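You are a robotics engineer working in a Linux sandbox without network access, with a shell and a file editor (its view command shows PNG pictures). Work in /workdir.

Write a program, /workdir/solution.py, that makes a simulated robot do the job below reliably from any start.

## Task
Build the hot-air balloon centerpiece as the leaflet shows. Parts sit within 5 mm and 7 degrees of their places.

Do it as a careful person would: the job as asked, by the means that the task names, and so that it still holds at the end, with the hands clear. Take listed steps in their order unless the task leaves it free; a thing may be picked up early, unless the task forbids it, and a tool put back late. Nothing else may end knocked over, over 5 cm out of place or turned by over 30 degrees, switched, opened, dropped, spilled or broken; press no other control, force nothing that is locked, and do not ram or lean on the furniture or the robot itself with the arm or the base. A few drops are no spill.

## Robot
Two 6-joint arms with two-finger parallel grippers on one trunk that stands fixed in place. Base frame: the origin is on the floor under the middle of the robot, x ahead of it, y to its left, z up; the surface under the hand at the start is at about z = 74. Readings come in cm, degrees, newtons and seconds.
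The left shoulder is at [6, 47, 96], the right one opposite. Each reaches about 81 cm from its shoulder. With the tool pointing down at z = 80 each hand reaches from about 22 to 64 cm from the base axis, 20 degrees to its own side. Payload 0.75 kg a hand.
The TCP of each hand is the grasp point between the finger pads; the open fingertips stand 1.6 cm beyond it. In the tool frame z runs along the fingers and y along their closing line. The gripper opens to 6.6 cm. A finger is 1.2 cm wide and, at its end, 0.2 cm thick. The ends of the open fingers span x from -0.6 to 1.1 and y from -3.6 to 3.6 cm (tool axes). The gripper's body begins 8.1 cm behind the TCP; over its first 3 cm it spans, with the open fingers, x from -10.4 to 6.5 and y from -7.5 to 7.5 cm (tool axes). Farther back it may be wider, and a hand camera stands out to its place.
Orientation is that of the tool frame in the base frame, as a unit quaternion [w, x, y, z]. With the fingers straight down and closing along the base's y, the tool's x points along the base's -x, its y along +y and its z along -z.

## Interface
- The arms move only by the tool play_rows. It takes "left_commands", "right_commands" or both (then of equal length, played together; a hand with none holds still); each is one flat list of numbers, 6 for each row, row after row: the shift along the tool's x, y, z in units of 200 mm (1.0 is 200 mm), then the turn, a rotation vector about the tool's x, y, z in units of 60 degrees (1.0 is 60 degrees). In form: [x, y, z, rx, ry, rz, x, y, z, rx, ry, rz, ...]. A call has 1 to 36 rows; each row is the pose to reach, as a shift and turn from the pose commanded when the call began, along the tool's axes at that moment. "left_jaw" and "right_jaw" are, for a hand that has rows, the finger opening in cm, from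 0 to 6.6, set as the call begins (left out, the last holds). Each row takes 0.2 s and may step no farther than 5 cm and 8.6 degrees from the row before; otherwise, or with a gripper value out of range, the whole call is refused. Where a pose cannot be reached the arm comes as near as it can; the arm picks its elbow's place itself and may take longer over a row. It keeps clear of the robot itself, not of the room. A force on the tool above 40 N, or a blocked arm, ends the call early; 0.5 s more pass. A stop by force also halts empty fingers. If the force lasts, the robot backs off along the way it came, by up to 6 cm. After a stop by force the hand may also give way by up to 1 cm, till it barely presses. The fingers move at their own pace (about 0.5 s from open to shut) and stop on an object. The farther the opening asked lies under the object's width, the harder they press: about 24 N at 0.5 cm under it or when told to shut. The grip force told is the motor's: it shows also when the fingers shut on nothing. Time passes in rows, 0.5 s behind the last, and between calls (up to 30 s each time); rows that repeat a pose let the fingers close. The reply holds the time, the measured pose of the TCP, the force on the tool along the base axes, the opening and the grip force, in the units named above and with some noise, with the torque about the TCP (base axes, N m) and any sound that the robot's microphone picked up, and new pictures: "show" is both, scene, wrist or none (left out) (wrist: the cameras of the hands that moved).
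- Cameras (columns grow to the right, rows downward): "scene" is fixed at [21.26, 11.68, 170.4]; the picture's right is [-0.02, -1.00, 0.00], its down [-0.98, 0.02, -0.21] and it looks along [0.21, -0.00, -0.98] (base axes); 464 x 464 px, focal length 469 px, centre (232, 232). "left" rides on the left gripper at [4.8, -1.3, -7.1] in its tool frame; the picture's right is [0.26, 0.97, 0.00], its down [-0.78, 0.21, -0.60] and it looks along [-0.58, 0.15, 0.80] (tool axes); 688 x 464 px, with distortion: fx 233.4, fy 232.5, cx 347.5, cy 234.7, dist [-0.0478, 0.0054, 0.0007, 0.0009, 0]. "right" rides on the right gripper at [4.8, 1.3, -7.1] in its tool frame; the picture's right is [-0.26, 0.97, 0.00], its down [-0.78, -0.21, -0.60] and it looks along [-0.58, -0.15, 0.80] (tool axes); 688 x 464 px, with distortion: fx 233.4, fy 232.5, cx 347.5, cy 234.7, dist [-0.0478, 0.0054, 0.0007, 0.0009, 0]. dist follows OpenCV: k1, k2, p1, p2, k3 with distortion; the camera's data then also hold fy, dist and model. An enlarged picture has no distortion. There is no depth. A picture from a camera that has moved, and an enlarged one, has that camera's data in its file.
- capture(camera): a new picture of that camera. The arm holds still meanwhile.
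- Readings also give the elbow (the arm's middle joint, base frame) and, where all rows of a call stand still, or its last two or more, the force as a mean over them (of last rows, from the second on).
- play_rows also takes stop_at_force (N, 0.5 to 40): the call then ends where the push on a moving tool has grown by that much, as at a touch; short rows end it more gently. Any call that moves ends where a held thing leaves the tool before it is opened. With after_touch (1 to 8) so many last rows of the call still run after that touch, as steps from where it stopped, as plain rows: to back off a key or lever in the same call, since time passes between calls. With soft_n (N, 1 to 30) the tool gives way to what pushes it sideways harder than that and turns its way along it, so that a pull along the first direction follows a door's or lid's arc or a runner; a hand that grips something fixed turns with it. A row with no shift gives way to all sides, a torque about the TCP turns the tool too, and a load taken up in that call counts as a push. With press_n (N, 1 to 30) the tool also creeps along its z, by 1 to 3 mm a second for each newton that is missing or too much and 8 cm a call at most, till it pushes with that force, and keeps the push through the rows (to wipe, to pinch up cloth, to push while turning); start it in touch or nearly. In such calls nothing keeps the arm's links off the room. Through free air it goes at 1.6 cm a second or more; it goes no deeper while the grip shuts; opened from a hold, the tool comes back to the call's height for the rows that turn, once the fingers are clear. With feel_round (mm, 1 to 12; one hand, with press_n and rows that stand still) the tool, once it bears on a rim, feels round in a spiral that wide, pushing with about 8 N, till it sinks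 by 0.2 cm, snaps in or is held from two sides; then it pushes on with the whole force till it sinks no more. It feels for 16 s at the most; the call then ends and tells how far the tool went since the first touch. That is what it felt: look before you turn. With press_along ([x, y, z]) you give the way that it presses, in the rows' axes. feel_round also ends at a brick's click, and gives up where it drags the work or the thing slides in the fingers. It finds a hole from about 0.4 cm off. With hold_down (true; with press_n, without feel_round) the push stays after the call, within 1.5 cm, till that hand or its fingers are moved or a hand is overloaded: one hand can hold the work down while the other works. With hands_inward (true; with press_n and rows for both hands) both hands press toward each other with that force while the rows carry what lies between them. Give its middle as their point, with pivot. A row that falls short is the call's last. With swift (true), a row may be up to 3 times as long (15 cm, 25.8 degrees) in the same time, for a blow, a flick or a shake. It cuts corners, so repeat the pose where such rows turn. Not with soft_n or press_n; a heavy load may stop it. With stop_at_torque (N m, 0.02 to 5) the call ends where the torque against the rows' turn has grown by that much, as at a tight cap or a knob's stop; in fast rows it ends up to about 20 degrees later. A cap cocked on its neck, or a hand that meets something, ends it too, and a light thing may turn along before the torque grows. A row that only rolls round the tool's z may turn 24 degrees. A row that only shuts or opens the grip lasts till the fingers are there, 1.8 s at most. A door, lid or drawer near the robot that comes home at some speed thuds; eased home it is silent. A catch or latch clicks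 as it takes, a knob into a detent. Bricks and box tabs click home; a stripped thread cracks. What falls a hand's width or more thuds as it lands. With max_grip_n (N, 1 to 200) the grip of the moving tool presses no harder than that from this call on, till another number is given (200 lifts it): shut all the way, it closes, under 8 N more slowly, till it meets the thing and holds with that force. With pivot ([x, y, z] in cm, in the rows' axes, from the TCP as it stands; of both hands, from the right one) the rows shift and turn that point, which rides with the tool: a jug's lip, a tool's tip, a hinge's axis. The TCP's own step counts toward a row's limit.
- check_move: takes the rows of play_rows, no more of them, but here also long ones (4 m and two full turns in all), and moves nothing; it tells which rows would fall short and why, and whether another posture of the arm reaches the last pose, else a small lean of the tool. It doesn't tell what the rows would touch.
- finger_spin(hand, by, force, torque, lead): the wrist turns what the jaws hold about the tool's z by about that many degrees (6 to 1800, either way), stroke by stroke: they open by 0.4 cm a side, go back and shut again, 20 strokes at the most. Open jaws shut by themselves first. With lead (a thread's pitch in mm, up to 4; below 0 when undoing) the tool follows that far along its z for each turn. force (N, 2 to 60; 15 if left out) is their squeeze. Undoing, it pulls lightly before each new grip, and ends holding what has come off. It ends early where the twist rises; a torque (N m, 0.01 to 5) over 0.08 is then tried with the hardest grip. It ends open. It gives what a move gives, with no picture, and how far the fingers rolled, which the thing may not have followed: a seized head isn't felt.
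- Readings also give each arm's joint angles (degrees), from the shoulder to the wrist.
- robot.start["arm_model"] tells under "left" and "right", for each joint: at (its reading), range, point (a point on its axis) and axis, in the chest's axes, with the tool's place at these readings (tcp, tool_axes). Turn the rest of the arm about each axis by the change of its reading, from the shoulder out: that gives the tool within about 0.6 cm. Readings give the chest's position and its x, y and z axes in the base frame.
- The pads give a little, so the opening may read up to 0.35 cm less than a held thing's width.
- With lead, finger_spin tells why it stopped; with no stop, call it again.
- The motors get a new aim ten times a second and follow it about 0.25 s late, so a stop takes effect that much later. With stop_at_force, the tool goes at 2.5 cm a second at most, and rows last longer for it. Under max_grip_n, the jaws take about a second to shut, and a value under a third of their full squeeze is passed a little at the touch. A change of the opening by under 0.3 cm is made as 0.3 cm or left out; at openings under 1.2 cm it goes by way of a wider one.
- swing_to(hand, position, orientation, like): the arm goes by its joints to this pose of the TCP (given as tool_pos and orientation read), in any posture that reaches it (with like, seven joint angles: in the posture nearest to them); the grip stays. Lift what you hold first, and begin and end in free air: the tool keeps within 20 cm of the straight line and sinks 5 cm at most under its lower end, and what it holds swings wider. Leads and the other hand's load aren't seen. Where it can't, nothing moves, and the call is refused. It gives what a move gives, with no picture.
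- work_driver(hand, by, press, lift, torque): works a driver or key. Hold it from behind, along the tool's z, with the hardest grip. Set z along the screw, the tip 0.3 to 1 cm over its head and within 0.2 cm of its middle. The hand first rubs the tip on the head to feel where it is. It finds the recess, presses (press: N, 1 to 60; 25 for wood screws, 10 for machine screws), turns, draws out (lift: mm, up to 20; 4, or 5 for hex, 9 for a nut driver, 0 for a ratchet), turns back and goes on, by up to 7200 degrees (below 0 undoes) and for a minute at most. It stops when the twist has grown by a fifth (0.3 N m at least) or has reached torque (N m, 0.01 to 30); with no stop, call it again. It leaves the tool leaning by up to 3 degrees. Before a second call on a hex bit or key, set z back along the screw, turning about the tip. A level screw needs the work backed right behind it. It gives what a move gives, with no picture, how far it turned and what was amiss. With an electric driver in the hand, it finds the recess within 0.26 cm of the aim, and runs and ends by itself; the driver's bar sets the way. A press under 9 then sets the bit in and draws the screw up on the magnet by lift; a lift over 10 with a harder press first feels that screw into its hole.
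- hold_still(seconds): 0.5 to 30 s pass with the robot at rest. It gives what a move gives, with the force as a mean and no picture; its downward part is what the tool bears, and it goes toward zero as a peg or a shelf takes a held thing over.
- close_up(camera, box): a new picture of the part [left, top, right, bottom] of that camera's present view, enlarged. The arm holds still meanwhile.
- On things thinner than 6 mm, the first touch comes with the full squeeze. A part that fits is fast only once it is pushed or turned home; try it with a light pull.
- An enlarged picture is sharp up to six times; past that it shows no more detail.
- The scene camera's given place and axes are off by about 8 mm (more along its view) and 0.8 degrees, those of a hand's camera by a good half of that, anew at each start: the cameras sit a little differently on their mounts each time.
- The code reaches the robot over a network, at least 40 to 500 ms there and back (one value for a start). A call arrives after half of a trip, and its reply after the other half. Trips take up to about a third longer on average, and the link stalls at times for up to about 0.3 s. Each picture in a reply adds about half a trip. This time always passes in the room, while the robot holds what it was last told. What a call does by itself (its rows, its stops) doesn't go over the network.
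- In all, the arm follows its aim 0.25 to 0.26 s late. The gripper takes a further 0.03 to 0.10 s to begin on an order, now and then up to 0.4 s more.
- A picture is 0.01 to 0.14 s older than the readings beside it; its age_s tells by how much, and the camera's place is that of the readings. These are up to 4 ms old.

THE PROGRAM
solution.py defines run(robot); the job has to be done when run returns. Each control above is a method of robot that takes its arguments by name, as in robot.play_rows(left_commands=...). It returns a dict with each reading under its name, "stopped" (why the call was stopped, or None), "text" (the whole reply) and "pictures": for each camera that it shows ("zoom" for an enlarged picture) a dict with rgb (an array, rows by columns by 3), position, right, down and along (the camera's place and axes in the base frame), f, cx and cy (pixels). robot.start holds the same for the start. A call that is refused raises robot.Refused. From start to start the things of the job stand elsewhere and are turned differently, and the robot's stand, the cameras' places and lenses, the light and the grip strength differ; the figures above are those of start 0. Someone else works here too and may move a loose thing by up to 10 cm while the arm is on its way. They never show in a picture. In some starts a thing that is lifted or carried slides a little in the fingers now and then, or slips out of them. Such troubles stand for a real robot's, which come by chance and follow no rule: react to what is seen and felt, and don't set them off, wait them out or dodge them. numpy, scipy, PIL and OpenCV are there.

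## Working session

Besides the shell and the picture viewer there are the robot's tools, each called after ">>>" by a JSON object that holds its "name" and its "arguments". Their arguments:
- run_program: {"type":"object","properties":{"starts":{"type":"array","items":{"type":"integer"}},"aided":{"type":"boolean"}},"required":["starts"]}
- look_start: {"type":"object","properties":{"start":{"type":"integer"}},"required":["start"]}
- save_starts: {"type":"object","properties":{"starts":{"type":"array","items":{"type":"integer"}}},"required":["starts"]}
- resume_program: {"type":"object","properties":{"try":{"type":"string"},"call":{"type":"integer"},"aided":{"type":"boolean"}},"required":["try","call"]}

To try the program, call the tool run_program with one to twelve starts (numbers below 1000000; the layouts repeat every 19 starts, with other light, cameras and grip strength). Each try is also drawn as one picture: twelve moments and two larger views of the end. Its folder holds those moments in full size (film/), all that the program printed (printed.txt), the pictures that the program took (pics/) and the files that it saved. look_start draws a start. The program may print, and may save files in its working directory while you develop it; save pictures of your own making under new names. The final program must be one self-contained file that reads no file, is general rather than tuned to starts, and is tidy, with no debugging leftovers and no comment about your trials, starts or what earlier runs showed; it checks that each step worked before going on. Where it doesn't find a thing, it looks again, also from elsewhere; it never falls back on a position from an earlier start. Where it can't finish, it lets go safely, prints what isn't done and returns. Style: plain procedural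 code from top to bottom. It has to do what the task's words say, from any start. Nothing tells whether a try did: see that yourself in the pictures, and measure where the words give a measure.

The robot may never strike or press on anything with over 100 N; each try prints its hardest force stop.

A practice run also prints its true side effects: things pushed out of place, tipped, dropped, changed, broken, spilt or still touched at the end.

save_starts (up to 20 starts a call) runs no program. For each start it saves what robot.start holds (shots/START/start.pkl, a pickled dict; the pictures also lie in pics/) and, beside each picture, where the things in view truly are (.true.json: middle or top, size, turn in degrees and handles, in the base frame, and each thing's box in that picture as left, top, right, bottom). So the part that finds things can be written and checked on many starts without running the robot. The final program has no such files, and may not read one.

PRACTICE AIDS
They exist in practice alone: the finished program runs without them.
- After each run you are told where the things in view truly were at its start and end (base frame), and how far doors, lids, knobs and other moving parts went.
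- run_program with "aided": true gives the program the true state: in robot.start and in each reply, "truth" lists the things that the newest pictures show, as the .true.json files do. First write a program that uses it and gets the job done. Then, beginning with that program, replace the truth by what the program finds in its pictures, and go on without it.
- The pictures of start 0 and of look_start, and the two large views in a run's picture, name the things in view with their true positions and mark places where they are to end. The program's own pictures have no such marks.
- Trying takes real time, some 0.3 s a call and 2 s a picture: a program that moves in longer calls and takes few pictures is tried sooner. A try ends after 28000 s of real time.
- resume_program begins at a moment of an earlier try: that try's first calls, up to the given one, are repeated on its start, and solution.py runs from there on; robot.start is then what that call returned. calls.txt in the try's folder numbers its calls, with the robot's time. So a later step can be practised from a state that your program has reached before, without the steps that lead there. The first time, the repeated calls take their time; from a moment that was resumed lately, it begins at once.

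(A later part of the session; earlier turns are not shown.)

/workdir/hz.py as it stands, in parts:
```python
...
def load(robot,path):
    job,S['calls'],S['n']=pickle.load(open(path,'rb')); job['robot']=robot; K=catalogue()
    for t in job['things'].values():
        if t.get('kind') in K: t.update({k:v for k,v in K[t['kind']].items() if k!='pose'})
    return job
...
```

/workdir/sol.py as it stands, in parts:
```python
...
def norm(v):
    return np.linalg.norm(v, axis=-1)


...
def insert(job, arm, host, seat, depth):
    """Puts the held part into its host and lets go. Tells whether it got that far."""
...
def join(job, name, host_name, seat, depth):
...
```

```bash
cd /workdir; sh build.sh; cp sol.py solution.py; cp -r src tmp/src_bak_1215; cat lg.sh sm.py tmp/t2.py tmp/t5.py tmp/t6.py; cat dv.py | head -60
```

```text
# lg.sh run from to : compact log
d=$(ls -d /workdir/runs/$1* | head -1)
awk -v a=${2:-0} -v b=${3:-99999} '$1+0>=a && $1+0<=b' $d/log.txt | grep -v -E "= (see_load|look|aim_camera|xx).*True|see_load.*\[\]|< (pick|take|join|study)|> (take|pick)" | sed -E 's/ x \[[^]]*\]//g; s/ +/ /g; s/\[ /[/g; s/ \]/]/g; s/ vw / /g; s/ sh / /g; s/\[0.3 0\. 1\.\] [0-9. ]+-> //; s/ yaw 0.0 / /g; s/^ ?([0-9]+) [0-9.]+ /\1 /' | cut -c1-${4:-230}
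import sys,glob,re
for d in sorted(glob.glob(f'/workdir/runs/{sys.argv[1]}*'),key=lambda d:int(d.split('start')[-1].split('_')[0])):
    out=[];cur='prep';ev=[]
    try: L=open(d+'/log.txt').read().split('\n')
    except: continue
    first=False
    for l in L:
        w=l.split()
        if len(w)<4: continue
        c=w[0]; t=' '.join(w[2:])
        m=re.match(r'> join (straw \d|\w+)',t)
        if m:
            if ev: out.append(cur+': '+' '.join(ev))
            cur=m.group(1).replace('straw ','s'); ev=[]
        if t.startswith('< enter') and 'True' not in t: ev.append(f'enter{t.split()[3][0]}@{c}')
        if t.startswith('> find') and c!='0': ev.append(f'FIND{t[6:20].split("]")[0]}]@{c}')
        if t.startswith('> locate'): ev.append(f'locate@{c}')
        if t.startswith('> shift'): ev.append(f'shift-{t.split()[2]}@{c}')
        if t.startswith('= travel') and '-> False' in t: ev.append(f'travelF@{c}')
        if t.startswith('= aim_camera') and '-> False' in t: ev.append(f'aimF@{c}')
        if t.startswith('= take_fix') and '-> False' in t: ev.append(f'fixF@{c}')
        if t.startswith('< pick') and 'False' in t: ev.append(f'pickF@{c}')
        if t.startswith('< insert') and 'False' in t: ev.append(f'insertF@{c}')
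        if t.startswith('!!'): ev.append(f'[{t[3:60]}]@{c}')
        if t.startswith('> insert'): first=True
        if first and t.startswith('fit'):
            first=False
            x=[float(v) for v in re.search(r' x \[([^\]]*)\]',t).group(1).split()]
            if max(map(abs,x[:3]))>0.3 or max(map(abs,x[3:]))>4.5: ev.append(f'slide{x}@{c}')
        if t.startswith('= inspect'):
            m=re.search(r'-> \[([^\]]*)\]',t)
            if not m: ev.append(f'inspectNone@{c}')
            else:
                x=[float(v) for v in m.group(1).split()]
                if max(map(abs,x[:3]))>0.25 or max(map(abs,x[3:5]))>2.5: ev.append(f'insp{x}@{c}')
    if ev: out.append(cur+': '+' '.join(ev))
    print(d.split('/')[-1],'|',' | '.join(out)[:int(sys.argv[2]) if len(sys.argv)>2 else 700])
import sys; sys.path.insert(0,'/workdir')
from hz import *
# refit a thing in stored pictures
run,name=sys.argv[1:3]; ims=[]
job=load(None,[g for g in sorted(__import__('glob').glob(f'/workdir/runs/{run}*/s*.job'))][0])
for n in sys.argv[3:]:
    V=view(run,int(n)); S['raw']=V['truth']
    for k,t in job['things'].items(): t['pose']=V['things'].get(k,t['pose']); t['host']=None
    th=job['things'][name]
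    b=fit(job,[V],[body(th,(0.5,0.5,0.2,1,1,3))],4)
    print(n,f"{b['share']:.2f} {b['in view']:.2f}",vs_truth(th,b['found']))
    ims.append(draw(V,placed(b['edges'][0],b['found'])))
grid(ims,3,'/workdir/tmp/m.png',0.9)
import sys; sys.path.insert(0,'/workdir')
from hz import *
# joint refit: run part host n1,n2 ...
run,part,host=sys.argv[1:4]; ims=[]
for ns in sys.argv[4:]:
    Vs=[stored(run,int(n)) for n in ns.split(',')]; job=Vs[0][1]; views=[v for v,_ in Vs]; S['raw']=views[0]['truth']
    if len(views)>1: views[1]['drift']=np.array([.2,.2,.2,.3,.3,.3])
    th,ho=job['things'][part],job['things'][host]; Tt=views[0]['tools'][views[0]['cam']]
    bodies=[body(th,IN_HAND,Tt@FINGERTIPS,0.17 if part=='balloon' else 0),body(ho,ho['doubt'])]
    fit(job,views,bodies,8)
    print(ns,' | '.join(f"{b['share']:.2f} {b['in view']:.2f} {vs_truth(b['thing'],b['found'])}" for b in bodies),LAST['x'][14+6:])
    ims+=[overlay(views,bodies,i) for i in range(len(views))]
grid(ims,2 if len(ims)<5 else 3,'/workdir/tmp/m.png',1.3 if len(ims)<5 else 0.9)
import sys,re,glob; sys.path.insert(0,'/workdir')
from hz import *
for d in sorted(glob.glob(f'/workdir/runs/{sys.argv[1]}*')):
    L=open(d+'/log.txt').read().split('\n'); out=[]; last=None; cur=''
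    for l in L:
        m=re.search(r'> join (straw \d|\w+)',l)
        if m: cur=m.group(1)
        m=re.search(r'fit \[(\d+)',l)
        if m and cur:
            V=pickle.load(open(f'{d}/w{int(m.group(1)):03d}.pkl','rb')); c=[t for t in V['truth'] if 'balloon basket' in t['name']]
            if c:
                p=np.r_[c[0]['centre'],c[0]['yaw'],c[0]['tilt']]
                if last is not None and (norm(p[:3]-last[:3])>0.15 or abs(p[3]-last[3])>1.1 or p[4]>0): out.append(f"{cur}@{l.split()[0]} {p-last}")
                last=p
    al=[re.search(r'miss (\[[^\]]*\]).* F (\[[^\]]*\])',l).groups() for i,l in enumerate(L) if 'along' in l and 'miss' in l and i>0 and 'settle' in L[i-1] and '0.07 8' in L[i-1]][:1]
    print(d[-11:],al,out)
import pickle,json,sys,os
from sol import *
np.set_printoptions(precision=2,suppress=True,linewidth=220)
def setup(robot):
    job=dict(robot=robot,arms={s:make_arm(robot.start,s) for s in SIDES})
    for s,a in job['arms'].items():
        take_readings(a,robot.start); a['command']=forward(a,a['q'])
        a['camera']=inv(a['command'])@camera_pose(robot.start['pictures'][s]); a['fixes']=[]; a['error_spread']=ERROR_SPREAD.copy(); a['error_mean']=np.zeros(15)
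    return job
def hand(p,heading=0,tilt=0,roll=0):
    """tool at p, camera on the side opposite to heading, tilted toward heading"""
    return pose(p,(0,0,heading))@pose(turn=(0,180-tilt,0))@pose(turn=(0,0,roll))
def goto(job,a,T,**kw):
    q=joints_for(a,T); q0=a['q']
    if ease(a,q)<-8: print('HARD',q); return 'hard'
    n=int(np.abs(q-q0).max()/4)+1
    return follow(job,a,[q0+(q-q0)*(k+1)/n for k in range(n)],**kw)
def truth(robot,name,k=0): return [t for t in robot.start['truth'] if name in t['name']][k]
def draw(V,E,good=None,scale=1,im=None):
    if im is None: im=cv2.resize(np.clip(V['rgb'][...,::-1]-10,0,255).astype(np.uint8),None,fx=scale,fy=scale,interpolation=cv2.INTER_CUBIC)
    for i,u in enumerate(project(V,E[:,:3])):
        if not E[i,9]: continue
        cv2.circle(im,tuple(int(v) for v in np.clip(((u+0.5)*scale-0.5)*16,-1e6,1e6)),18,(0,255,0) if good is None or good[i] else (255,0,255),-1,cv2.LINE_AA,4)
    return im
def grid(ims,cols,out,scale=1):
    h=max(i.shape[0] for i in ims);w=max(i.shape[1] for i in ims); rows=(len(ims)+cols-1)//cols
    M=np.zeros((rows*h,cols*w,3),np.uint8)
    for k,i in enumerate(ims): M[k//cols*h:k//cols*h+i.shape[0],k%cols*w:k%cols*w+i.shape[1]]=i
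    if scale!=1: M=cv2.resize(M,None,fx=scale,fy=scale,interpolation=cv2.INTER_AREA)
    cv2.imwrite(out,M)
def bgr(V): return np.clip(V['rgb'][...,::-1]-10,0,255).astype(np.uint8)
def quickcal(job,a,B,log=None):
    ser=dict(pose=B.copy(),expected=B.copy(),spread=0.05); c=B[:3,3]
    az=np.degrees(np.arctan2(*(c-a['shoulder'])[1::-1]))
    for k,(z,tilt,head,roll) in enumerate([(93,10,0,0),(91,5,0,90),(91,5,0,-90),(89,25,0,0),(90,20,70,0),(90,20,-70,0),(98,10,0,0),(88,0,0,0)]):
        T=hand(c,az+head,tilt,roll)@pose((-1.5,0,-(z-78)))
        goto(job,a,T); V=zoom(job,a,apply(B,BASKET_EDGES[:,:3]),2.5 if k==0 else 1)
        m,T=search(V,basket_model,ser['pose'],3 if k<2 else 1.5,(-5,0,5)); f=fit_pose([V],basket_model,T,[1,1,1,5,5,5],(20,12,8,4,3))
        if log is not None: log.append(f"{a['side']} {m:.2f} {f['share']:.2f} {step_to(B,f['pose'])}")
        if f['share']>0.5: add_fix(a,V,f,ser); calibrate(a)
    if log is not None: log.append(str(a['errors']))
def ortho(V,O,u,v,ur,vr,s=50,gain=1.0,step=1):
    a=np.arange(ur[0],ur[1],1/s); b=np.arange(vr[1],vr[0],-1/s)
    P=np.array(O)+a[None,:,None]*np.array(u)+b[:,None,None]*np.array(v)
    im=np.clip((sample(V['rgb'],project(V,P))[...,::-1]-10)*gain,0,255).astype(np.uint8).copy(); ov=im.copy()
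    for x in np.arange(np.ceil(ur[0]),ur[1],step):
        X=int(round((x-ur[0])*s)); cv2.line(ov,(X,0),(X,im.shape[0]),(255,255,0)); cv2.putText(im,f'{x:g}',(X+2,12),0,0.4,(0,255,255))
    for y in np.arange(np.ceil(vr[0]),vr[1],step):
        Y=int(round((vr[1]-y)*s)); cv2.line(ov,(0,Y),(im.shape[1],Y),(255,255,0)); cv2.putText(im,f'{y:g}',(2,Y-2),0,0.4,(0,255,255))
    return cv2.addWeighted(im,0.7,ov,0.3,0)
LOG=[]
def log(*a):
    with open('log.txt','a') as f: f.write(' '.join(str(x) for x in a)+'\n')
def save(job,name):
    pickle.dump({k:v for k,v in job.items() if k not in ('robot','reply','things')}|{'things':{n:{k:v for k,v in t.items() if k!='model'} for n,t in job['things'].items()}},open(name+'.job','wb')); log('SAVED',name,'t',job['reply']['t'])
def load(robot,path):
    job=pickle.load(open(path,'rb')); job['robot']=robot; job['reply']=robot.start
    K=catalogue()
    for t in job['things'].values(): t.update({k:v for k,v in K[t['kind']].items() if k!='pose'})
    for a in job['arms'].values():
```

>>> {"name": "run_program", "arguments": {"starts": [2]}}

```text
start 2: the program ran to its end; ended at 958 s after 390 calls; force stops 0; side effects: none; picture: runs/026_start2/film.png
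truly, at the start (base frame, cm): wooden balloon basket middle [32.9, 8.5, 76.0], turned 166.0 degrees; yellow mint cup middle [51.7, 30.6, 75.7], turned 6.0 degrees; wide blue straw middle [38.9, 26.6, 79.4], turned -90.0 degrees; wide blue straw middle [44.1, 26.6, 79.4], turned -90.0 degrees; wide blue straw middle [38.9, 21.4, 79.4], turned -90.0 degrees; wide blue straw middle [44.1, 21.4, 79.4], turned -90.0 degrees; white balloon collar middle [47.7, 0.2, 74.9], turned 138.0 degrees; striped paper balloon middle [48.0, -17.5, 81.3], turned -90.0 degrees; gold star topper middle [52.5, 19.8, 77.4], turned -90.0 degrees; small chalkboard middle [52.5, 13.2, 77.9], turned -90.0 degrees; leaflet middle [74.0, 11.3, 87.3], turned -93.0 degrees
truly, at the end (base frame, cm): wooden balloon basket middle [33.7, 0.7, 76.0], turned -30.0 degrees; yellow mint cup middle [34.7, 2.3, 77.9], turned 12.0 degrees; wide blue straw middle [33.5, 6.1, 79.8], turned -97.0 degrees; wide blue straw middle [38.4, 3.3, 79.8], turned -124.0 degrees; wide blue straw middle [30.7, 1.2, 79.8], turned -116.0 degrees; wide blue straw middle [35.6, -1.5, 79.8], turned -98.0 degrees; white balloon collar middle [34.6, 2.3, 84.6], turned 150.0 degrees; striped paper balloon middle [34.6, 2.3, 90.9], turned -90.0 degrees; gold star topper middle [34.7, 2.3, 98.7], turned -30.0 degrees; small chalkboard middle [31.4, -3.3, 77.7], turned -30.0 degrees; pink cart wheel middle [29.5, -49.3, 79.1], turned -90.0 degrees; white cart upright middle [48.0, -50.0, 81.7], turned -90.0 degrees; pink cart wheel middle [29.5, -59.7, 79.1], turned -90.0 degrees; white cart upright middle [48.0, -59.0, 81.7], turned -90.0 degrees; white scalloped rail middle [35.5, -54.5, 76.5], turned -90.0 degrees; white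 scalloped rail middle [41.5, -54.5, 76.5], turned -90.0 degrees
The centerpiece is built.
```

```bash
cd /workdir; grep -H "STOPPED" runs/*/log.txt | cut -c1-200; echo; grep -l "left the tool" -r runs/*/printed.txt runs/*/calls.txt 2>/dev/null; sh lg.sh 025_start3 222 240 200; sed -n 228,236p runs/025_start3/calls.txt | cut -c1-250
```

```text
runs/022_start0/log.txt:  14   39.8 !! STOPPED stopped in row 4 (left hand): the force on the tool passed its limit at 41 N (the readings are from after the stop); the commanded pose is now the measur
runs/022_start0/log.txt:  23   55.5 !! STOPPED stopped in row 2 (left hand): the force on the tool passed its limit at 51 N (the readings are from after the stop); the commanded pose is now the measur
runs/022_start0/log.txt:  30   69.4 !! STOPPED stopped in row 3 (left hand): the force on the tool passed its limit at 52 N (the readings are from after the stop); the commanded pose is now the measur
runs/025_start3/log.txt: 233  636.1     !! STOPPED stopped in row 11 (left hand): the held thing left the tool; the commanded pose is now the measured one

222 = travel left [61.27 11.17 116.38 -1.37 23.72 -0.04] -> True at [27.75 7.96 88.87] F [-1.9, 2.9, -0.1] gap 2.58 
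223 fit [65] straw 2 0.94 0.61 err [0.11 -0.05 -0.11] tilt 0.8/0 | basket 0.82 0.64 err [0.02 0.01 -0.05] yaw 0.3 tilt 0.2/0
223 fit [65] straw 2 0.96 0.61 err [0.05 0.05 -0.06] tilt 1.1/0 | basket 0.82 0.64 err [0.02 0.01 -0.05] yaw 0.3 tilt 0.2/0
223 = inspect left straw 2 basket <[-2.8 -2.8 1.] y0 t0> -> [-0.1 0.14 0. 0.67 0.85 0.05] 
223 SAVED s4 call 223
223 > join straw 3 basket <[2.8 2.8 1.] y0 t0> 3.00
224 = travel left [-11.16 -11.99 99.2 -1.46 94.07 1.11] -> True at [34.72 52.58 108.22] F [-1.5, -0.1, -0.8] gap 2.58 
224 = plan_carry straw 3 [[0 <[38.36 2.73 74.97] y-28 t0>]] -> [left <[-0.3 -0. 9.1] y0 t180> <[38.36 2.73 74.97] y132 t0>] 
225 = travel left [20.11 27.67 86.31 -1.46 67.29 0.04] -> True at [49.91 30.97 87.71] F [-4.3, 1.3, 0.3] gap 2.58 
226 fit [66] straw 3 0.88 0.74 err [0.41 -0.2 -0.07] tilt 0.1/0
228 = settle left <[49.79 31.31 86.23] y-155 t180> True at [49.82 31.33 86.31] F [1.1, -0.1, -0.9] gap 2.58 
229 = settle left <[49.79 31.3 83.63] y-155 t180> True at [49.87 31.23 83.62] F [0.1, -1.1, 0.0] gap 2.58 
230 fit [67] straw 3 0.81 0.74 err [0.39 -0.18 -0.07] tilt 0.1/0
231 = set_jaw left 0 20 -> None at [49.89 31.27 83.64] F [0.7, -1.2, -0.5] gap 0.87 
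232 along <[49.89 31.27 87.44] y1 t179> miss [0.03 -0.08 0.04 -0.21 -0.05 -0.01] at [49.92 31.19 87.48] F [0.2, 0.2, -1.2] gap 0.87 
232 > insert left basket <[2.8 2.8 1.] y160 t0> 3.00
233 !! STOPPED stopped in row 11 (left hand): the held thing left the tool; the commanded pose is now the measured one
233 = travel left [55.55 27.16 86.1 -5.39 49.72 10.06] -> False at [45.19 16.94 88.22] F [1.5, -1.3, 0.4] gap 0.0 
233 < insert -> False 
234 = set_jaw left 2.60 -> None at [45.18 16.94 88.21] F [0.7, -0.9, 0.1] gap 2.61 
235 > locate straw 3
235 > find [straw 3]
236 = travel left [-11.16 -11.99 99.2 -1.46 94.07 1.11] -> True at [34.78 53.03 107.92] F [-0.9, 0.2, -0.3] gap 2.61 
237 fit [68] straw 3 0.44 0.92 err [1.92 4.46 -0.6] tilt 0.0/0
238 fit [69] straw 3 0.37 0.92 err [1.93 4.47 -0.6] tilt 0.0/0
240 fit [71] straw 3 0.42 0.92 err [1.92 4.46 -0.6] tilt 0.0/0
228 622.4 s play_rows
229 624.9 s play_rows
230 625.1 s close_up
231 628.8 s play_rows
232 632.4 s play_rows
233 636.1 s play_rows
234 637.9 s play_rows
235 640.8 s play_rows
236 645.8 s play_rows
```

```bash
cd /workdir; python3 tmp/t6.py 025; grep -n "join board" -A40 runs/025_start10/log.txt | grep -E "along|settle|plan_carry" | cut -c1-260 | head
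```

```text
/025_start1 [('[ 0.05  0.16 -0.15  0.44  0.19 -0.07]', '[-0.8, 3.0, 0.9]')] ['board@158 [ 0.1  0.2  0.  -1.   0. ]', 'straw 1@234 [ 0.1 -0.6  0.   2.   0. ]', 'straw 3@302 [ 0.2  0.   0.  -3.   0. ]']
025_start10 [('[0.76 0.57 0.29 0.08 0.05 0.14]', '[-0.1, 6.2, 3.7]')] []
025_start11 [] []
025_start12 [] []
/025_start2 [('[-0.03 -0.01  0.02  0.11 -0.17  0.3 ]', '[-0.9, 0.9, -1.4]')] []
/025_start3 [('[ 0.16 -0.28  0.3  -0.66 -0.18 -0.08]', '[2.4, -6.5, -1.3]')] ['board@116 [ 0.1 -0.2  0.   2.   0. ]']
/025_start4 [('[ 0.15 -0.08  0.05 -0.2  -0.08  0.17]', '[-0.1, 1.5, -0.2]')] ['board@107 [ 0.  -0.2  0.   1.   0. ]']
/025_start5 [('[-0.19  0.14  0.07  0.55  0.24 -0.87]', '[-4.7, 10.2, -0.8]')] ['board@112 [-0.1  0.2  0.  -1.   0. ]', 'board@120 [-0.1 -0.3  0.  -1.   0. ]']
/025_start6 [('[ 0.46  0.4   0.22  0.57  0.38 -0.04]', '[-3.9, 14.0, 2.9]')] ['board@127 [0.4 0.5 0.  0.  0. ]']
/025_start7 [('[ 1.19  1.11  0.43  0.71  0.29 -0.09]', '[-4.6, 19.8, 4.7]')] ['board@120 [1.2 1.1 0.  1.  0. ]', 'straw 1@199 [ 0.1 -0.2  0.   0.   0. ]']
/025_start8 [('[ 0.04  0.07  0.06  0.09 -0.04 -0.06]', '[-0.4, 1.4, -0.8]')] []
/025_start9 [('[-0.08 -0.03 -0.04  0.31  0.07 -0.2 ]', '[0.1, -3.8, 0.2]')] ['straw 4@348 [ 0.1 -0.3  0.   0.   0. ]']
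206-  93  308.2     = plan_carry board [[0 <[30.25 11.6  74.5 ] y151 t0>]] -> [left <[-0.69 -0.    5.37] y180 t165> <[30.25 11.6  74.5 ] y151 t0>]  
211-  96  316.1       = settle left <[52.36 14.7  82.54] y90 t165> [0.3 0.  1. ] 0.15 3 -> True at [52.24 14.74 82.49] F [1.9, -1.7, -1.3] gap 2.2 
212-  99  321.9       = settle left <[52.37 14.03 80.03] y90 t165> [0.3 0.  1. ] 0.12 4 -> True at [52.36 14.08 80.08] F [-2.0, 1.2, 0.4] gap 2.2 
216- 102  329.4       along <[52.34 14.01 83.89] y91 t165> miss [-0.04  0.03 -0.54  0.23  0.23 -0.04] at [52.3  14.03 83.36] F [0.6, 0.8, -1.5] gap 0.3 
226- 108  349.9       = settle left <[30.49 12.79 81.72] y126 t166> [-0.89 -0.08  5.42] 0.15 3 -> True at [30.47 12.89 81.76] F [0.9, -1.8, -1.3] gap 0.3 
229- 113  355.9       = settle left <[30.49 12.79 81.5 ] y126 t166> [-0.9  -0.09  5.43] 0.07 8 -> True at [30.46 12.79 81.53] F [-1.9, 1.3, -0.6] gap 0.3 
230- 115  365.2       along <[30.73 11.59 80.3 ] y-28 t165> miss [0.76 0.57 0.29 0.08 0.05 0.14] at [31.49 12.16 80.59] F [-0.1, 6.2, 3.7] gap 0.3 
233- 118  369.4       along <[31.56 12.17 81.98] y-28 t165> miss [ 0.02 -0.08 -0.21  0.04 -0.04 -0.16] at [31.58 12.09 81.77] F [0.5, -0.9, -0.1] gap 0.3 
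238- 121  373.2       = settle left <[30.52 12.85 81.73] y126 t166> [-0.89 -0.11  5.43] 0.15 3 -> True at [30.48 12.73 81.59] F [1.2, -0.3, -1.1] gap 0.3 
242- 131  389.1       = settle left <[30.49 12.78 81.49] y126 t166> [-0.9  -0.09  5.42] 0.07 8 -> True at [30.51 12.73 81.52] F [2.1, -2.7, -0.2] gap 0.3 
```

```bash
cd /workdir; python3 - <<'E'
import numpy as np,re,pickle
np.set_printoptions(precision=2,suppress=True,linewidth=220)
for s in (10,7,6,1,2,8,3,5):
    d=f'runs/025_start{s}'; L=open(d+'/log.txt').read().split('\n')
    l=[l for i,l in enumerate(L) if 'along' in l and 'miss' in l and i>0 and 'settle' in L[i-1] and '0.07 8' in L[i-1]][0]
    c=int(l.split()[0]); P=np.loadtxt(d+'/plays.txt')
    print(s,re.sub(' +',' ',l)[:150])
    for r in P[(P[:,0]>=c-2)&(P[:,0]<=c)]: print('   ',int(r[0]),int(r[1]),'cmd',r[2:8],'q-cmd',r[8:14]-r[2:8],'F',r[14:17])
s=pickle.load(open('shots/0/start.pkl','rb')); print(s['arm_model']['left']['range'])
E
```

```text
10  115 365.2 along <[30.73 11.59 80.3 ] y-28 t165> miss [0.76 0.57 0.29 0.08 0.05 0.14] at [31.49 12.16 80.59] F [-0.1, 6.2, 3.7] gap 0.3 
    113 1 cmd [ 46.94  25.64 104.77  21.67  48.85   6.22] q-cmd [-0.08  0.08 -0.1  -0.35  0.29  0.28] F [-1.9  1.3 -0.6]
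    115 1 cmd [51.56 36.72 87.12  9.33 68.79 21.92] q-cmd [-1.25 -0.1  -0.35 -0.62  0.88 -0.42] F [-0.1  6.2  3.7]
7  118 334.8 along <[30.64 0.81 80.15] y75 t180> miss [ 1.19 1.11 0.43 0.71 0.29 -0.09] at [31.83 1.92 80.58] F [-4.6, 19.8, 4.7] gap 0.3 
    116 1 cmd [59.58 31.71 93.62 10.04 37.35 27.17] q-cmd [-0.14  1.05 -0.41 -1.43  0.47  0.73] F [ 0.7 -1.5 -0.9]
    118 1 cmd [61.93 44.18 70.41  1.55 65.07 35.39] q-cmd [-1.84  0.37  0.04 -1.56  1.45 -1.09] F [-4.6 19.8  4.7]
6  125 389.0 along <[31.77 -3.27 79.88] y96 t180> miss [ 0.46 0.4 0.22 0.57 0.38 -0.04] at [32.24 -2.87 80.1 ] F [-3.9, 14.0, 2.9] gap 0.31 
    123 1 cmd [61.85 39.12 81.65  5.87 40.79 29.11] q-cmd [-0.24  0.72 -0.49 -0.97  0.44  0.19] F [ 0.5 -0.1  0.8]
    125 1 cmd [64.14 53.89 53.42 -1.93 71.19 36.25] q-cmd [-0.81  0.77 -1.07 -1.06  1.57 -0.35] F [-3.9 14.   2.9]
1  156 444.0 along <[30.98 -3.95 80.27] y-30 t165> miss [ 0.05 0.16 -0.15 0.44 0.19 -0.07] at [31.03 -3.78 80.11] F [-0.8, 3.0, 0.9] gap 0.31 
    154 1 cmd [64.33 35.43 91.24 -7.86 26.04 36.4 ] q-cmd [-0.18  0.65 -0.04 -1.54  0.16  0.5 ] F [ 0.2  0.1 -0.5]
    156 1 cmd [66.39 46.41 68.11 -9.22 55.92 34.62] q-cmd [-0.29  0.75 -0.11 -1.38  0.59  0.38] F [-0.8  3.   0.9]
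2  113 325.6 along <[31.07 -3.61 81.03] y-33 t163> miss [-0.03 -0.01 0.02 0.11 -0.17 0.3 ] at [31.04 -3.62 81.06] F [-0.9, 0.9, -1.4] gap 0.3 
    111 1 cmd [ 75.79  43.91  73.35 -37.08  55.52  62.35] q-cmd [-0.25  0.94 -0.25 -0.43  0.16 -0.25] F [-0.3 -0.3 -0.6]
    113 1 cmd [ 67.89  42.55  73.83 -14.04  49.43  44.87] q-cmd [-0.11  0.94 -0.39 -0.87  0.44  0.43] F [-0.9  0.9 -1.4]
8  115 400.3 along <[31.09 -3.5 80.34] y-31 t165> miss [ 0.04 0.07 0.06 0.09 -0.04 -0.06] at [31.13 -3.43 80.4 ] F [-0.4, 1.4, -0.8] gap 0.3 
    113 1 cmd [ 73.75  43.77  73.99 -31.95  55.36  61.33] q-cmd [-0.27  1.1  -0.41 -0.36  0.44 -0.23] F [ 1.  -3.1 -0.9]
    115 1 cmd [65.99 42.86 73.71 -8.65 50.48 43.29] q-cmd [-0.32  0.96 -0.24 -0.36  0.49 -0.29] F [-0.4  1.4 -0.8]
3  114 341.5 along <[30.92 -3.67 79.99] y-29 t165> miss [ 0.16 -0.28 0.3 -0.66 -0.18 -0.08] at [31.08 -3.94 80.29] F [2.4, -6.5, -1.3] gap 0.3 
    112 1 cmd [ 75.11  45.87  70.46 -35.26  58.26  60.69] q-cmd [-0.29  1.34 -0.01 -0.95  0.3   0.11] F [ 0.7 -3.2 -1.5]
    114 1 cmd [ 67.55  44.73  70.57 -12.52  52.91  43.64] q-cmd [-0.37  1.29 -0.62 -0.69  0.04 -0.14] F [ 2.4 -6.5 -1.3]
5  110 312.5 along <[31.39 -4.61 80.43] y-28 t165> miss [-0.19 0.14 0.07 0.55 0.24 -0.87] at [31.2 -4.47 80.5 ] F [-4.7, 10.2, -0.8] gap 0.3 
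    108 1 cmd [64.47 34.56 91.9  -9.23 25.16 40.23] q-cmd [-0.1   0.81 -0.24 -1.18  0.43  0.57] F [ 0.5 -1.7 -0.5]
    110 1 cmd [ 66.55  45.6   68.67 -10.31  55.03  38.01] q-cmd [-0.03  0.64 -0.09 -0.88  0.95 -0.31] F [-4.7 10.2 -0.8]
[[-175.0, 175.0], [-104.0, 70.0], [0.0, 0.0], [2.0, 178.0], [-175.0, 175.0], [-105.0, 126.0], [-175.0, 175.0]]
```

```bash
cd /workdir; cat > tmp/t7.py <<'E'
import sys,glob,re; sys.path.insert(0,'/workdir')
from hz import *
for d in sorted(glob.glob(f'/workdir/runs/{sys.argv[1]}*')):
    out=[]
    for f in sorted(glob.glob(d+'/w*.pkl')):
        V=pickle.load(open(f,'rb')); B=V['balls']; a,b=B[:len(B)//2],B[len(B)//2:]
        D=norm(a[:,None,:3]-b[:,:3])-a[:,None,3]-b[:,3]; i,j=np.unravel_index(D.argmin(),D.shape)
        if D.min()<1.5: out.append(f"{V['n']}:{D.min():.1f}({i},{j})")
    print(d[-11:],' '.join(out[::2])[:300])
E
python3 tmp/t7.py 025; ls runs/025_start7/film | head -20
```

```text
/025_start1 56:0.5(28,12)
025_start10 47:0.4(33,12) 49:0.9(33,12) 53:0.4(28,12) 55:1.0(33,12) 59:0.4(33,12) 61:0.9(33,12) 65:0.4(28,12) 71:0.4(28,12) 73:0.9(33,12) 77:0.5(33,12)
025_start11 
025_start12 
/025_start2 
/025_start3 
/025_start4 
/025_start5 43:-0.7(28,12)
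/025_start6 46:0.1(28,12)
/025_start7 45:0.6(33,12)
/025_start8 102:1.5(33,44)
/025_start9 46:0.7(28,11)
00_0s.png
01_45s.png
02_83s.png
03_117s.png
04_177s.png
05_256s.png
06_365s.png
07_507s.png
08_701s.png
09_827s.png
10_972s.png
11_1109s.png
```

```bash
cd /workdir; python3 - <<'E'
import json,glob,numpy as np
np.set_printoptions(precision=1,suppress=True,linewidth=220)
for s in range(19):
    f=glob.glob(f'shots/{s}/pics/*scene*.true.json')
    if not f: continue
    T=json.load(open(f[0])); T=T if isinstance(T,list) else T.get('things',T)
    lf=[t for t in T if 'leaflet' in t['name']]
    xs=[(t['centre'][0]+max(t['size'][:2])/2 if 'size' in t else 0,t['name'][-8:]) for t in T if any(k in t['name'] for k in ('basket','cup','collar','straw','balloon','star','chalkb'))]
    print(s,[(np.array(t['centre']),t.get('size'),t['yaw'],t.get('tilt')) for t in lf],max(xs), [t['name'] for t in T if not any(k in t['name'] for k in ('basket','cup','collar','straw','balloon','star','chalkb','leaflet'))])
E
```

```text
0 [] (60.2, 'alkboard') []
1 [(array([71. , -0.3, 87.3]), [42.0, 19.3, 26.5], -91.0, 0)] (57.75, 'n basket') []
2 [(array([74. , 11.3, 87.3]), [42.0, 19.3, 26.5], -93.0, 0)] (55.2, 'alkboard') []
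3 [(array([75.7, 10.6, 87.3]), [42.0, 19.3, 26.5], -74.0, 0)] (60.2, 'alkboard') []
4 [(array([72.9,  3. , 87.3]), [42.0, 19.3, 26.5], -93.0, 0)] (55.2, 'alkboard') []
5 [] (61.0, 'mint cup') []
6 [(array([69.2, 15.5, 87.3]), [42.0, 19.3, 26.5], -104.0, 0)] (55.2, 'alkboard') ['pink cart wheel']
7 [] (60.2, 'alkboard') ['pink cart wheel']
8 [] (60.2, 'alkboard') []
9 [(array([73.5, 12. , 87.3]), [42.0, 19.3, 26.5], -93.0, 0)] (55.2, 'alkboard') []
10 [(array([70.7,  9.4, 87.3]), [42.0, 19.3, 26.5], -107.0, 0)] (55.2, 'alkboard') ['pink cart wheel']
11 [(array([69.1,  1.5, 87.3]), [42.0, 19.3, 26.5], -85.0, 0)] (55.2, 'alkboard') ['white cart upright', 'pink cart wheel']
12 [(array([70.5,  9.4, 87.3]), [42.0, 19.3, 26.5], -76.0, 0)] (55.2, 'alkboard') []
13 [(array([74.1,  0.4, 87.3]), [42.0, 19.3, 26.5], -86.0, 0)] (55.2, 'alkboard') []
14 [(array([66.5,  2.4, 87.3]), [42.0, 19.3, 26.5], -84.0, 0)] (55.2, 'alkboard') []
15 [(array([68.9, -4.9, 87.3]), [42.0, 19.3, 26.5], -91.0, 0)] (60.2, 'mint cup') []
16 [] (55.2, 'alkboard') []
17 [] (60.2, 'alkboard') ['pink cart wheel']
18 [] (60.2, 'alkboard') ['pink cart wheel']
```

View /workdir/runs/026_start2/film.png

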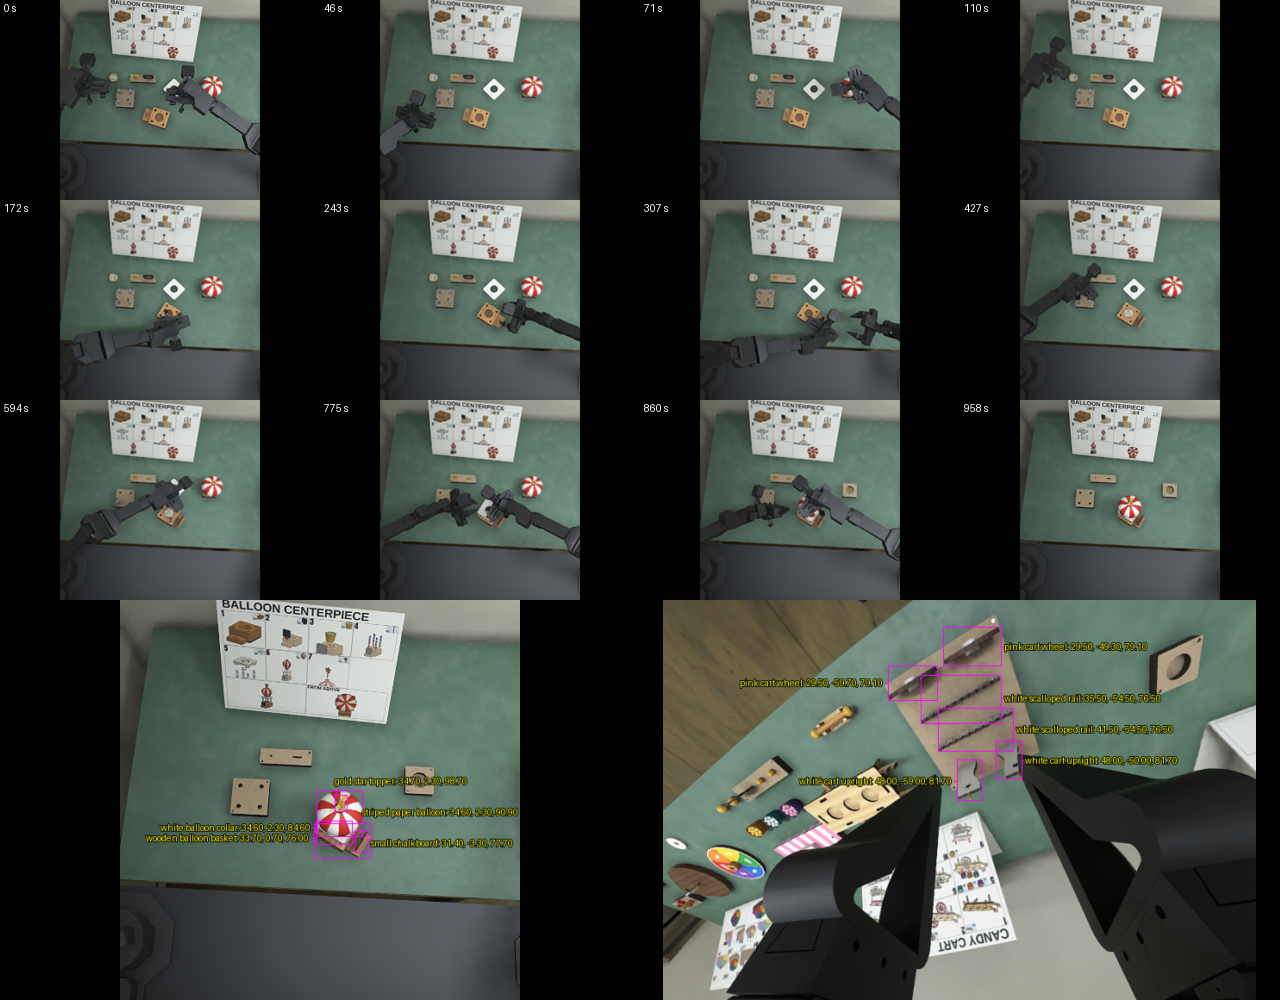

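```bash
cd /workdir; n=$(grep "insert .* collar" runs/025_start8/log.txt | head -1 | awk '{print $1}'); sh lg.sh 025_start8 $n $((n+45)) 210 | cut -c1-210 | head -40
```

```text
386 along <[52.77 -12.61 92.08] y52 t165> miss [-0. -0.02 -0.48 -0.23 0.38 -0.27] at [52.77 -12.63 91.6] F [-0.6, 0.5, -1.5] gap 1.85 
386 > insert right collar <[0. -0. 0.5] y-120 t0> 1.30
387 = travel right [60.39 33.86 49.8 -1.69 81.77 13.64] -> True at [34.47 2.27 101.21] F [2.0, 4.0, -0.5] gap 1.78 
388 = travel left [53.11 -9.65 129.96 11.02 18.12 -10.52] -> True at [28.77 13.83 96.17] F [1.1, -1.2, -1.3] gap 2.57 
388 > enter right collar <[0. -0. 1.8] y-120 t0> [1. 0. 0.] left
390 fit [107, 108] balloon 0.89 0.78 err [-0.1 0.01 -0.05] yaw 0.2 tilt 2.0/2 | collar 0.85 0.92 err [-0.06 -0.07 -0.05] yaw -0.3 tilt 0.3/0
393 = settle right <[34.37 2.13 99.68] y53 t167> [3.06 -0.14 13.28] 0.15 3 -> True at [34.35 2.11 99.78] F [-0.9, -0.6, -0.7] gap 1.78 
395 fit [109, 110] balloon 0.90 0.78 err [-0.1 -0.09 -0.02] yaw -0.2 tilt 0.3/0 | collar 0.71 0.74 err [-0.05 -0.06 0.01] yaw -0.2 tilt 0.3/0
401 = settle right <[34.37 2.12 99.48] y54 t166> [3.09 -0.16 13.26] 0.07 8 -> True at [34.36 2.11 99.44] F [-1.0, -0.3, -0.5] gap 1.78 
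402 along <[34.37 2.12 98.43] y54 t166> miss [0.02 0.02 0.12 0.02 0.01 0.01] at [34.39 2.13 98.55] F [-1.3, -2.3, -1.7] gap 1.78 
404 fit [111, 112] balloon 0.88 0.78 err [-0.12 -0.04 -0.08] yaw 0.1 tilt 0.1/0 | collar 0.77 0.62 err [-0.08 -0.09 0.04] yaw -0.2 tilt 0.4/0
404 < enter -> True 
405 along <[34.29 2.08 97.86] y52 t166> miss [0.2 0.04 -0.01 0.12 0.08 0.16] at [34.48 2.13 97.85] F [3.5, 6.3, 1.4] gap 1.78 
407 = set_jaw right 4.20 -> None at [34.47 2.2 97.89] F [2.8, 4.2, 0.7] gap 4.19 
408 = let_go right -> None at [33.98 1.48 102.88] F [0.5, 0.5, 0.3] gap 4.19 
408 < insert -> True [3.8s]
409 = travel left [-12.74 -11.3 98.66 2.66 92.83 0.09] -> True at [35.03 52.69 108.18] F [-0.4, 0.0, 0.4] gap 2.57 
410 = travel right [57.93 0.65 105.24 1.48 33.13 2.45] -> True at [31.28 -5.66 103.09] F [1.2, 0.9, 1.9] gap 4.19 
411 fit [113] balloon 0.90 1.00 err [-0.14 -0.13 -0.14] yaw 0.2 tilt 0.2/0 | collar 0.53 0.31 err [-0.05 -0.1 -0.06] yaw -0.5 tilt 0.3/0
411 fit [113] balloon 0.90 1.00 err [-0.1 -0.07 -0.14] yaw 0.1 tilt 0.9/0 | collar 0.53 0.31 err [-0.05 -0.1 -0.06] yaw -0.5 tilt 0.3/0
412 = travel right [44.19 23.07 67.38 28.58 74.21 -60.18] -> True at [37.06 -3.72 103.59] F [-0.7, -2.8, -2.2] gap 4.19 
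413 fit [114] balloon 0.91 1.00 err [-0.1 -0.08 -0.07] yaw 0.3 tilt 0.1/0 | collar 0.69 0.38 err [-0.01 -0.36 -0.] yaw -0.2 tilt 0.3/0
413 fit [114] balloon 0.92 1.00 err [-0.08 -0.04 -0.06] yaw 0.1 tilt 0.4/0 | collar 0.69 0.38 err [-0.01 -0.36 -0.] yaw -0.2 tilt 0.3/0
413 = inspect right balloon collar <[0. 0. 0.5] y0 t0> -> [-0.07 0.36 0.04 0.23 0.24 0.03] 
413 SAVED s8 call 413
413 > join star balloon <[0. 0. 11.6] y0 t0> 1.60
414 = travel right [-12.61 -11.74 98.93 1.29 92.84 2.56] -> True at [34.91 -53.28 107.85] F [-0.2, 0.1, 0.4] gap 4.19 
414 = plan_carry star [[0 <[34.51 2.13 95.84] y-30 t0>]] -> [left <[-0.11 0. 4.92] y0 t165> <[34.51 2.13 95.84] y-30 t0>] 
415 = travel left [16. 45.55 63.86 18.27 67.17 -78.67] -> True at [57.26 25.62 83.36] F [2.0, -0.6, -0.1] gap 2.57 
416 fit [115] star 0.77 0.89 err [-0.2 0.16 -0.06] yaw 0.1 tilt 0.0/0
416 fit [115] star 0.77 0.89 err [-0.2 0.16 -0.06] yaw 0.1 tilt 0.0/0
416 fit [115] star 0.77 0.89 err [-0.2 0.17 -0.06] yaw 0.1 tilt 0.0/0
416 fit [115] star 0.77 0.89 err [-0.2 0.16 -0.06] yaw 0.1 tilt 0.0/0
419 = settle left <[57.3 25.75 81.98] y-90 t165> True at [57.45 25.7 81.92] F [4.8, -1.2, -1.1] gap 2.57 
421 = settle left <[57.3 25.08 79.47] y-90 t165> True at [57.39 25.01 79.54] F [-1.0, 0.6, -0.6] gap 2.57 
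422 fit [116] star 0.73 0.86 err [-0.2 0.15 -0.1] tilt 0.1/0
422 fit [116] star 0.73 0.86 err [-0.2 0.16 -0.09] tilt 0.1/0
422 fit [116] star 0.73 0.86 err [-0.2 0.16 -0.1] tilt 0.1/0
422 fit [116] star 0.73 0.86 err [-0.2 0.16 -0.09] tilt 0.1/0
423 = set_jaw left 0 20 -> None at [57.4 25.02 79.55] F [1.3, -0.6, -0.1] gap 0.63 
```

```bash
cd /workdir; for s in 1 2 5 6 7 9; do echo "-- $s"; awk '/> insert .* collar </,/< insert/' runs/025_start$s/log.txt | grep -E "fit|< enter|along" | sed -E 's/ x \[[^]]*\]//g; s/ +/ /g; s/\[ /[/g; s/ \]/]/g; s/ vw / /g; s/ sh / /g; s/ at .* F/ F/; s/balloon //; s/along <[^>]*>//' | cut -c1-170 | head -14; done
```

```text
-- 1
 382 972.5 fit [100, 101] 0.90 0.78 err [0.14 0.13 0.04] yaw -1.1 tilt 1.4/1 | collar 0.84 0.92 err [0. 0.21 0.15] yaw -0.6 tilt 0.1/0
 387 978.7 fit [102, 103] 0.91 0.81 err [0.05 0.15 0.1] yaw -0.3 tilt 0.1/0 | collar 0.65 0.71 err [0.03 0.21 0.16] yaw -0.5 tilt 0.1/0
 396 993.9  miss [0.15 0.1 0.2 0.27 -0.5 0.04] F [3.1, 4.8, -0.1] gap 1.68 
 398 993.9 fit [104, 105] 0.88 0.77 err [0.14 0.16 0.04] yaw 0.1 tilt 0.4/1 | collar 0.72 0.63 err [0.11 0.22 0.18] yaw -0.6 tilt 0.1/0
 398 993.9 < enter -> True [3.1s]
 399 997.1  miss [0.12 0.07 0.3 0.4 -0.22 0.28] F [0.7, 1.9, 0.3] gap 1.68 
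 400 998.9  miss [0.01 0.27 0.24 0.7 -0.45 0.4] F [2.4, 4.7, 0.9] gap 1.68 
-- 2
 313 811.5 fit [88, 89] 0.93 0.90 err [0.12 -0.2 -0.08] yaw -0.3 tilt 0.8/1 | collar 0.93 0.94 err [0.14 -0.19 -0.] yaw -0.5 tilt 0.2/0
 316 814.4 fit [90, 91] 0.93 0.92 err [0.08 -0.19 0.] yaw 0.0 tilt 0.3/0 | collar 0.73 0.71 err [0.12 -0.18 0.02] yaw -0.6 tilt 0.2/0
 323 827.9  miss [0.04 -0.05 -0.02 0.01 -0.09 -0.22] F [0.6, 2.1, -0.6] gap 1.82 
 325 827.9 fit [92, 93] 0.95 0.88 err [0.13 -0.23 -0.07] yaw 0.2 tilt 0.5/1 | collar 0.78 0.58 err [0.13 -0.16 0.08] yaw -0.5 tilt 0.2/0
 325 827.9 < enter -> True 
 326 831.3  miss [0.21 0.06 0.07 0.25 -0.25 0.02] F [1.5, 3.1, 2.0] gap 1.82 
-- 5
 327 875.0 fit [89, 90] 0.89 0.77 err [0.14 -0.22 -0.07] yaw 0.3 tilt 0.9/0 | collar 0.90 0.93 err [0.21 -0.29 -0.01] yaw 0.2 tilt 0.3/0
 331 879.9 fit [91, 92] 0.88 0.77 err [0.13 -0.28 -0.06] yaw 0.2 tilt 0.4/0 | collar 0.78 0.75 err [0.2 -0.3 0.01] yaw 0.2 tilt 0.3/0
 340 897.4  miss [0.05 0.03 0.28 0.22 -0.2 0.03] F [1.7, 1.2, -0.4] gap 1.79 
 342 897.4 fit [93, 94] 0.89 0.75 err [0.16 -0.3 -0.01] yaw 0.3 tilt 0.5/0 | collar 0.81 0.65 err [0.21 -0.24 0.06] yaw 0.2 tilt 0.3/0
 342 897.4 < enter -> True 
 343 901.3  miss [-0. 0.11 0.25 0.44 -0.22 0.11] F [2.0, 4.5, 0.4] gap 1.79 
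 344 903.3  miss [-0.01 0.04 0.15 0.37 -0.15 0.03] F [-1.3, -0.7, -0.8] gap 1.79 
-- 6
 406 1085.1 fit [101, 102] 0.96 0.80 err [0.04 -0.14 -0.03] yaw -0.4 tilt 0.7/0 | collar 0.87 1.00 err [0.12 -0.04 -0.02] yaw 0.0 tilt 0.2/0
 411 1091.3 fit [103, 104] 0.99 0.81 err [0.07 -0.14 -0.03] yaw -0.8 tilt 0.7/1 | collar 0.75 0.76 err [0.11 -0.03 0.04] yaw -0.1 tilt 0.1/0
 415 1100.9  miss [-0.03 0.08 -0.11 0.08 0.09 0.04] F [-0.1, -0.7, -0.9] gap 1.84 
 417 1100.9 fit [105, 106] 0.95 0.81 err [0.03 -0.12 0.01] yaw -0.6 tilt 0.3/0 | collar 0.72 0.64 err [0.12 -0.03 0.04] yaw -0.8 tilt 0.1/0
 417 1100.9 < enter -> True 
 418 1104.2  miss [-0.03 0.01 0.24 0.42 -0.1 -0.16] F [0.9, 1.9, 0.8] gap 1.84 
-- 7
 352 874.6 fit [89, 90] 0.96 0.87 err [0.08 0.13 -0.02] yaw -0.4 tilt 1.8/2 | collar 0.93 0.95 err [0.08 0.21 0.06] yaw 0.2 tilt 0.2/0
 357 880.2 fit [91, 92] 0.84 0.85 err [-0.01 0.08 0.02] yaw 0.5 tilt 0.7/1 | collar 0.68 0.71 err [0.07 0.06 0.04] yaw 0.0 tilt 0.3/0
 361 888.9  miss [0.06 -0.09 -0.11 -0.26 0.01 -0.09] F [-1.0, -3.2, -2.6] gap 1.77 
 363 888.9 fit [93, 94] 0.99 0.85 err [0.02 0.19 0.09] yaw 0.1 tilt 0.4/1 | collar 0.73 0.52 err [0.1 0.03 0.06] yaw 0.1 tilt 0.5/0
 363 888.9 < enter -> True 
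 364 891.9  miss [0.08 0.06 0.21 0.15 -0.12 -0.14] F [-1.1, -1.5, 0.2] gap 1.77 
 387 968.9 fit [98, 99] 0.97 0.93 err [-0.04 0.23 -0.02] yaw 0.4 tilt 0.8/1 | collar 0.83 1.00 err [-0.03 0.17 -0.01] yaw 0.1 tilt 0.2/0
 392 974.9 fit [100, 101] 0.94 0.93 err [-0.01 0.34 -0.03] yaw 0.6 tilt 0.4/0 | collar 0.91 0.80 err [0.01 0.26 -0.01] yaw 0.1 tilt 0.1/0
 401 990.4  miss [-0.13 0.15 0.01 0.19 0.28 0.32] F [1.3, -1.7, -1.3] gap 1.83 
 403 990.4 fit [102, 103] 0.96 0.79 err [-0.03 0.35 -0.1] yaw 0.4 tilt 0.4/0 | collar 0.88 0.67 err [-0.01 0.32 0.03] yaw 0.2 tilt 0.0/0
 403 990.4 < enter -> True 
 404 993.4  miss [0. 0.16 0.13 0.07 -0.23 0.27] F [1.9, -2.4, 0.9] gap 1.8 
-- 9
 400 1021.3 fit [104, 105] 0.96 0.84 err [0.4 0.16 -0.04] yaw -0.3 tilt 1.4/1 | collar 0.88 0.94 err [0.37 0.14 -0.01] yaw 0.6 tilt 0.1/0
 405 1027.0 fit [106, 107] 0.90 0.84 err [0.38 0.21 -0.] yaw -0.3 tilt 0.4/0 | collar 0.73 0.71 err [0.37 0.14 0.02] yaw 0.6 tilt 0.2/0
 414 1042.8  miss [0.03 0.07 0.6 0.74 -0.24 -0.05] F [-0.7, -3.6, -0.1] gap 1.79 
 416 1042.8 fit [108, 109] 0.92 0.81 err [0.33 0.15 0.03] yaw 0.3 tilt 1.7/2 | collar 0.63 0.67 err [0.29 0.25 0.09] yaw -0.4 tilt 0.4/0
 417 1046.6  miss [0.01 0.16 0.16 0.48 -0.02 -0.08] F [2.3, 5.4, 1.6] gap 1.79 
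 417 1046.6 < enter -> False 
 419 1046.6 fit [110, 111] 0.92 0.82 err [0.34 0.17 0.07] yaw 0.0 tilt 2.5/2 | collar 0.76 0.71 err [0.39 0.21 0.05] yaw -0.3 tilt 0.2/0
 423 1051.0 fit [112, 113] 0.92 0.82 err [0.35 0.18 -0.02] yaw 0.7 tilt 0.5/0 | collar 0.77 0.74 err [0.31 0.26 0.1] yaw -0.3 tilt 0.2/0
 431 1065.6  miss [0.06 0.11 0.36 0.38 -0.21 -0.01] F [0.5, 0.4, 0.6] gap 1.79 
 433 1065.6 fit [114, 115] 0.84 0.78 err [0.39 0.15 0.03] yaw -0.0 tilt 1.8/2 | collar 0.68 0.64 err [0.32 0.19 0.14] yaw 0.2 tilt 0.4/0
 434 1069.1  miss [-0.04 -0.07 0.01 -0.37 0.2 -0.11] F [-1.2, -1.4, -2.2] gap 1.79 
 434 1069.1 < enter -> False 
 436 1069.1 fit [116, 117] 0.92 0.79 err [0.36 0.09 0.03] yaw 0.7 tilt 1.5/2 | collar 0.73 0.74 err [0.25 0.28 0.11] yaw 0.4 tilt 0.2/0
 439 1071.4 fit [118, 119] 0.91 0.79 err [0.3 0.09 -0.02] yaw 0.3 tilt 0.4/0 | collar 0.73 0.71 err [0.27 0.28 0.14] yaw 0.4 tilt 0.3/0
```

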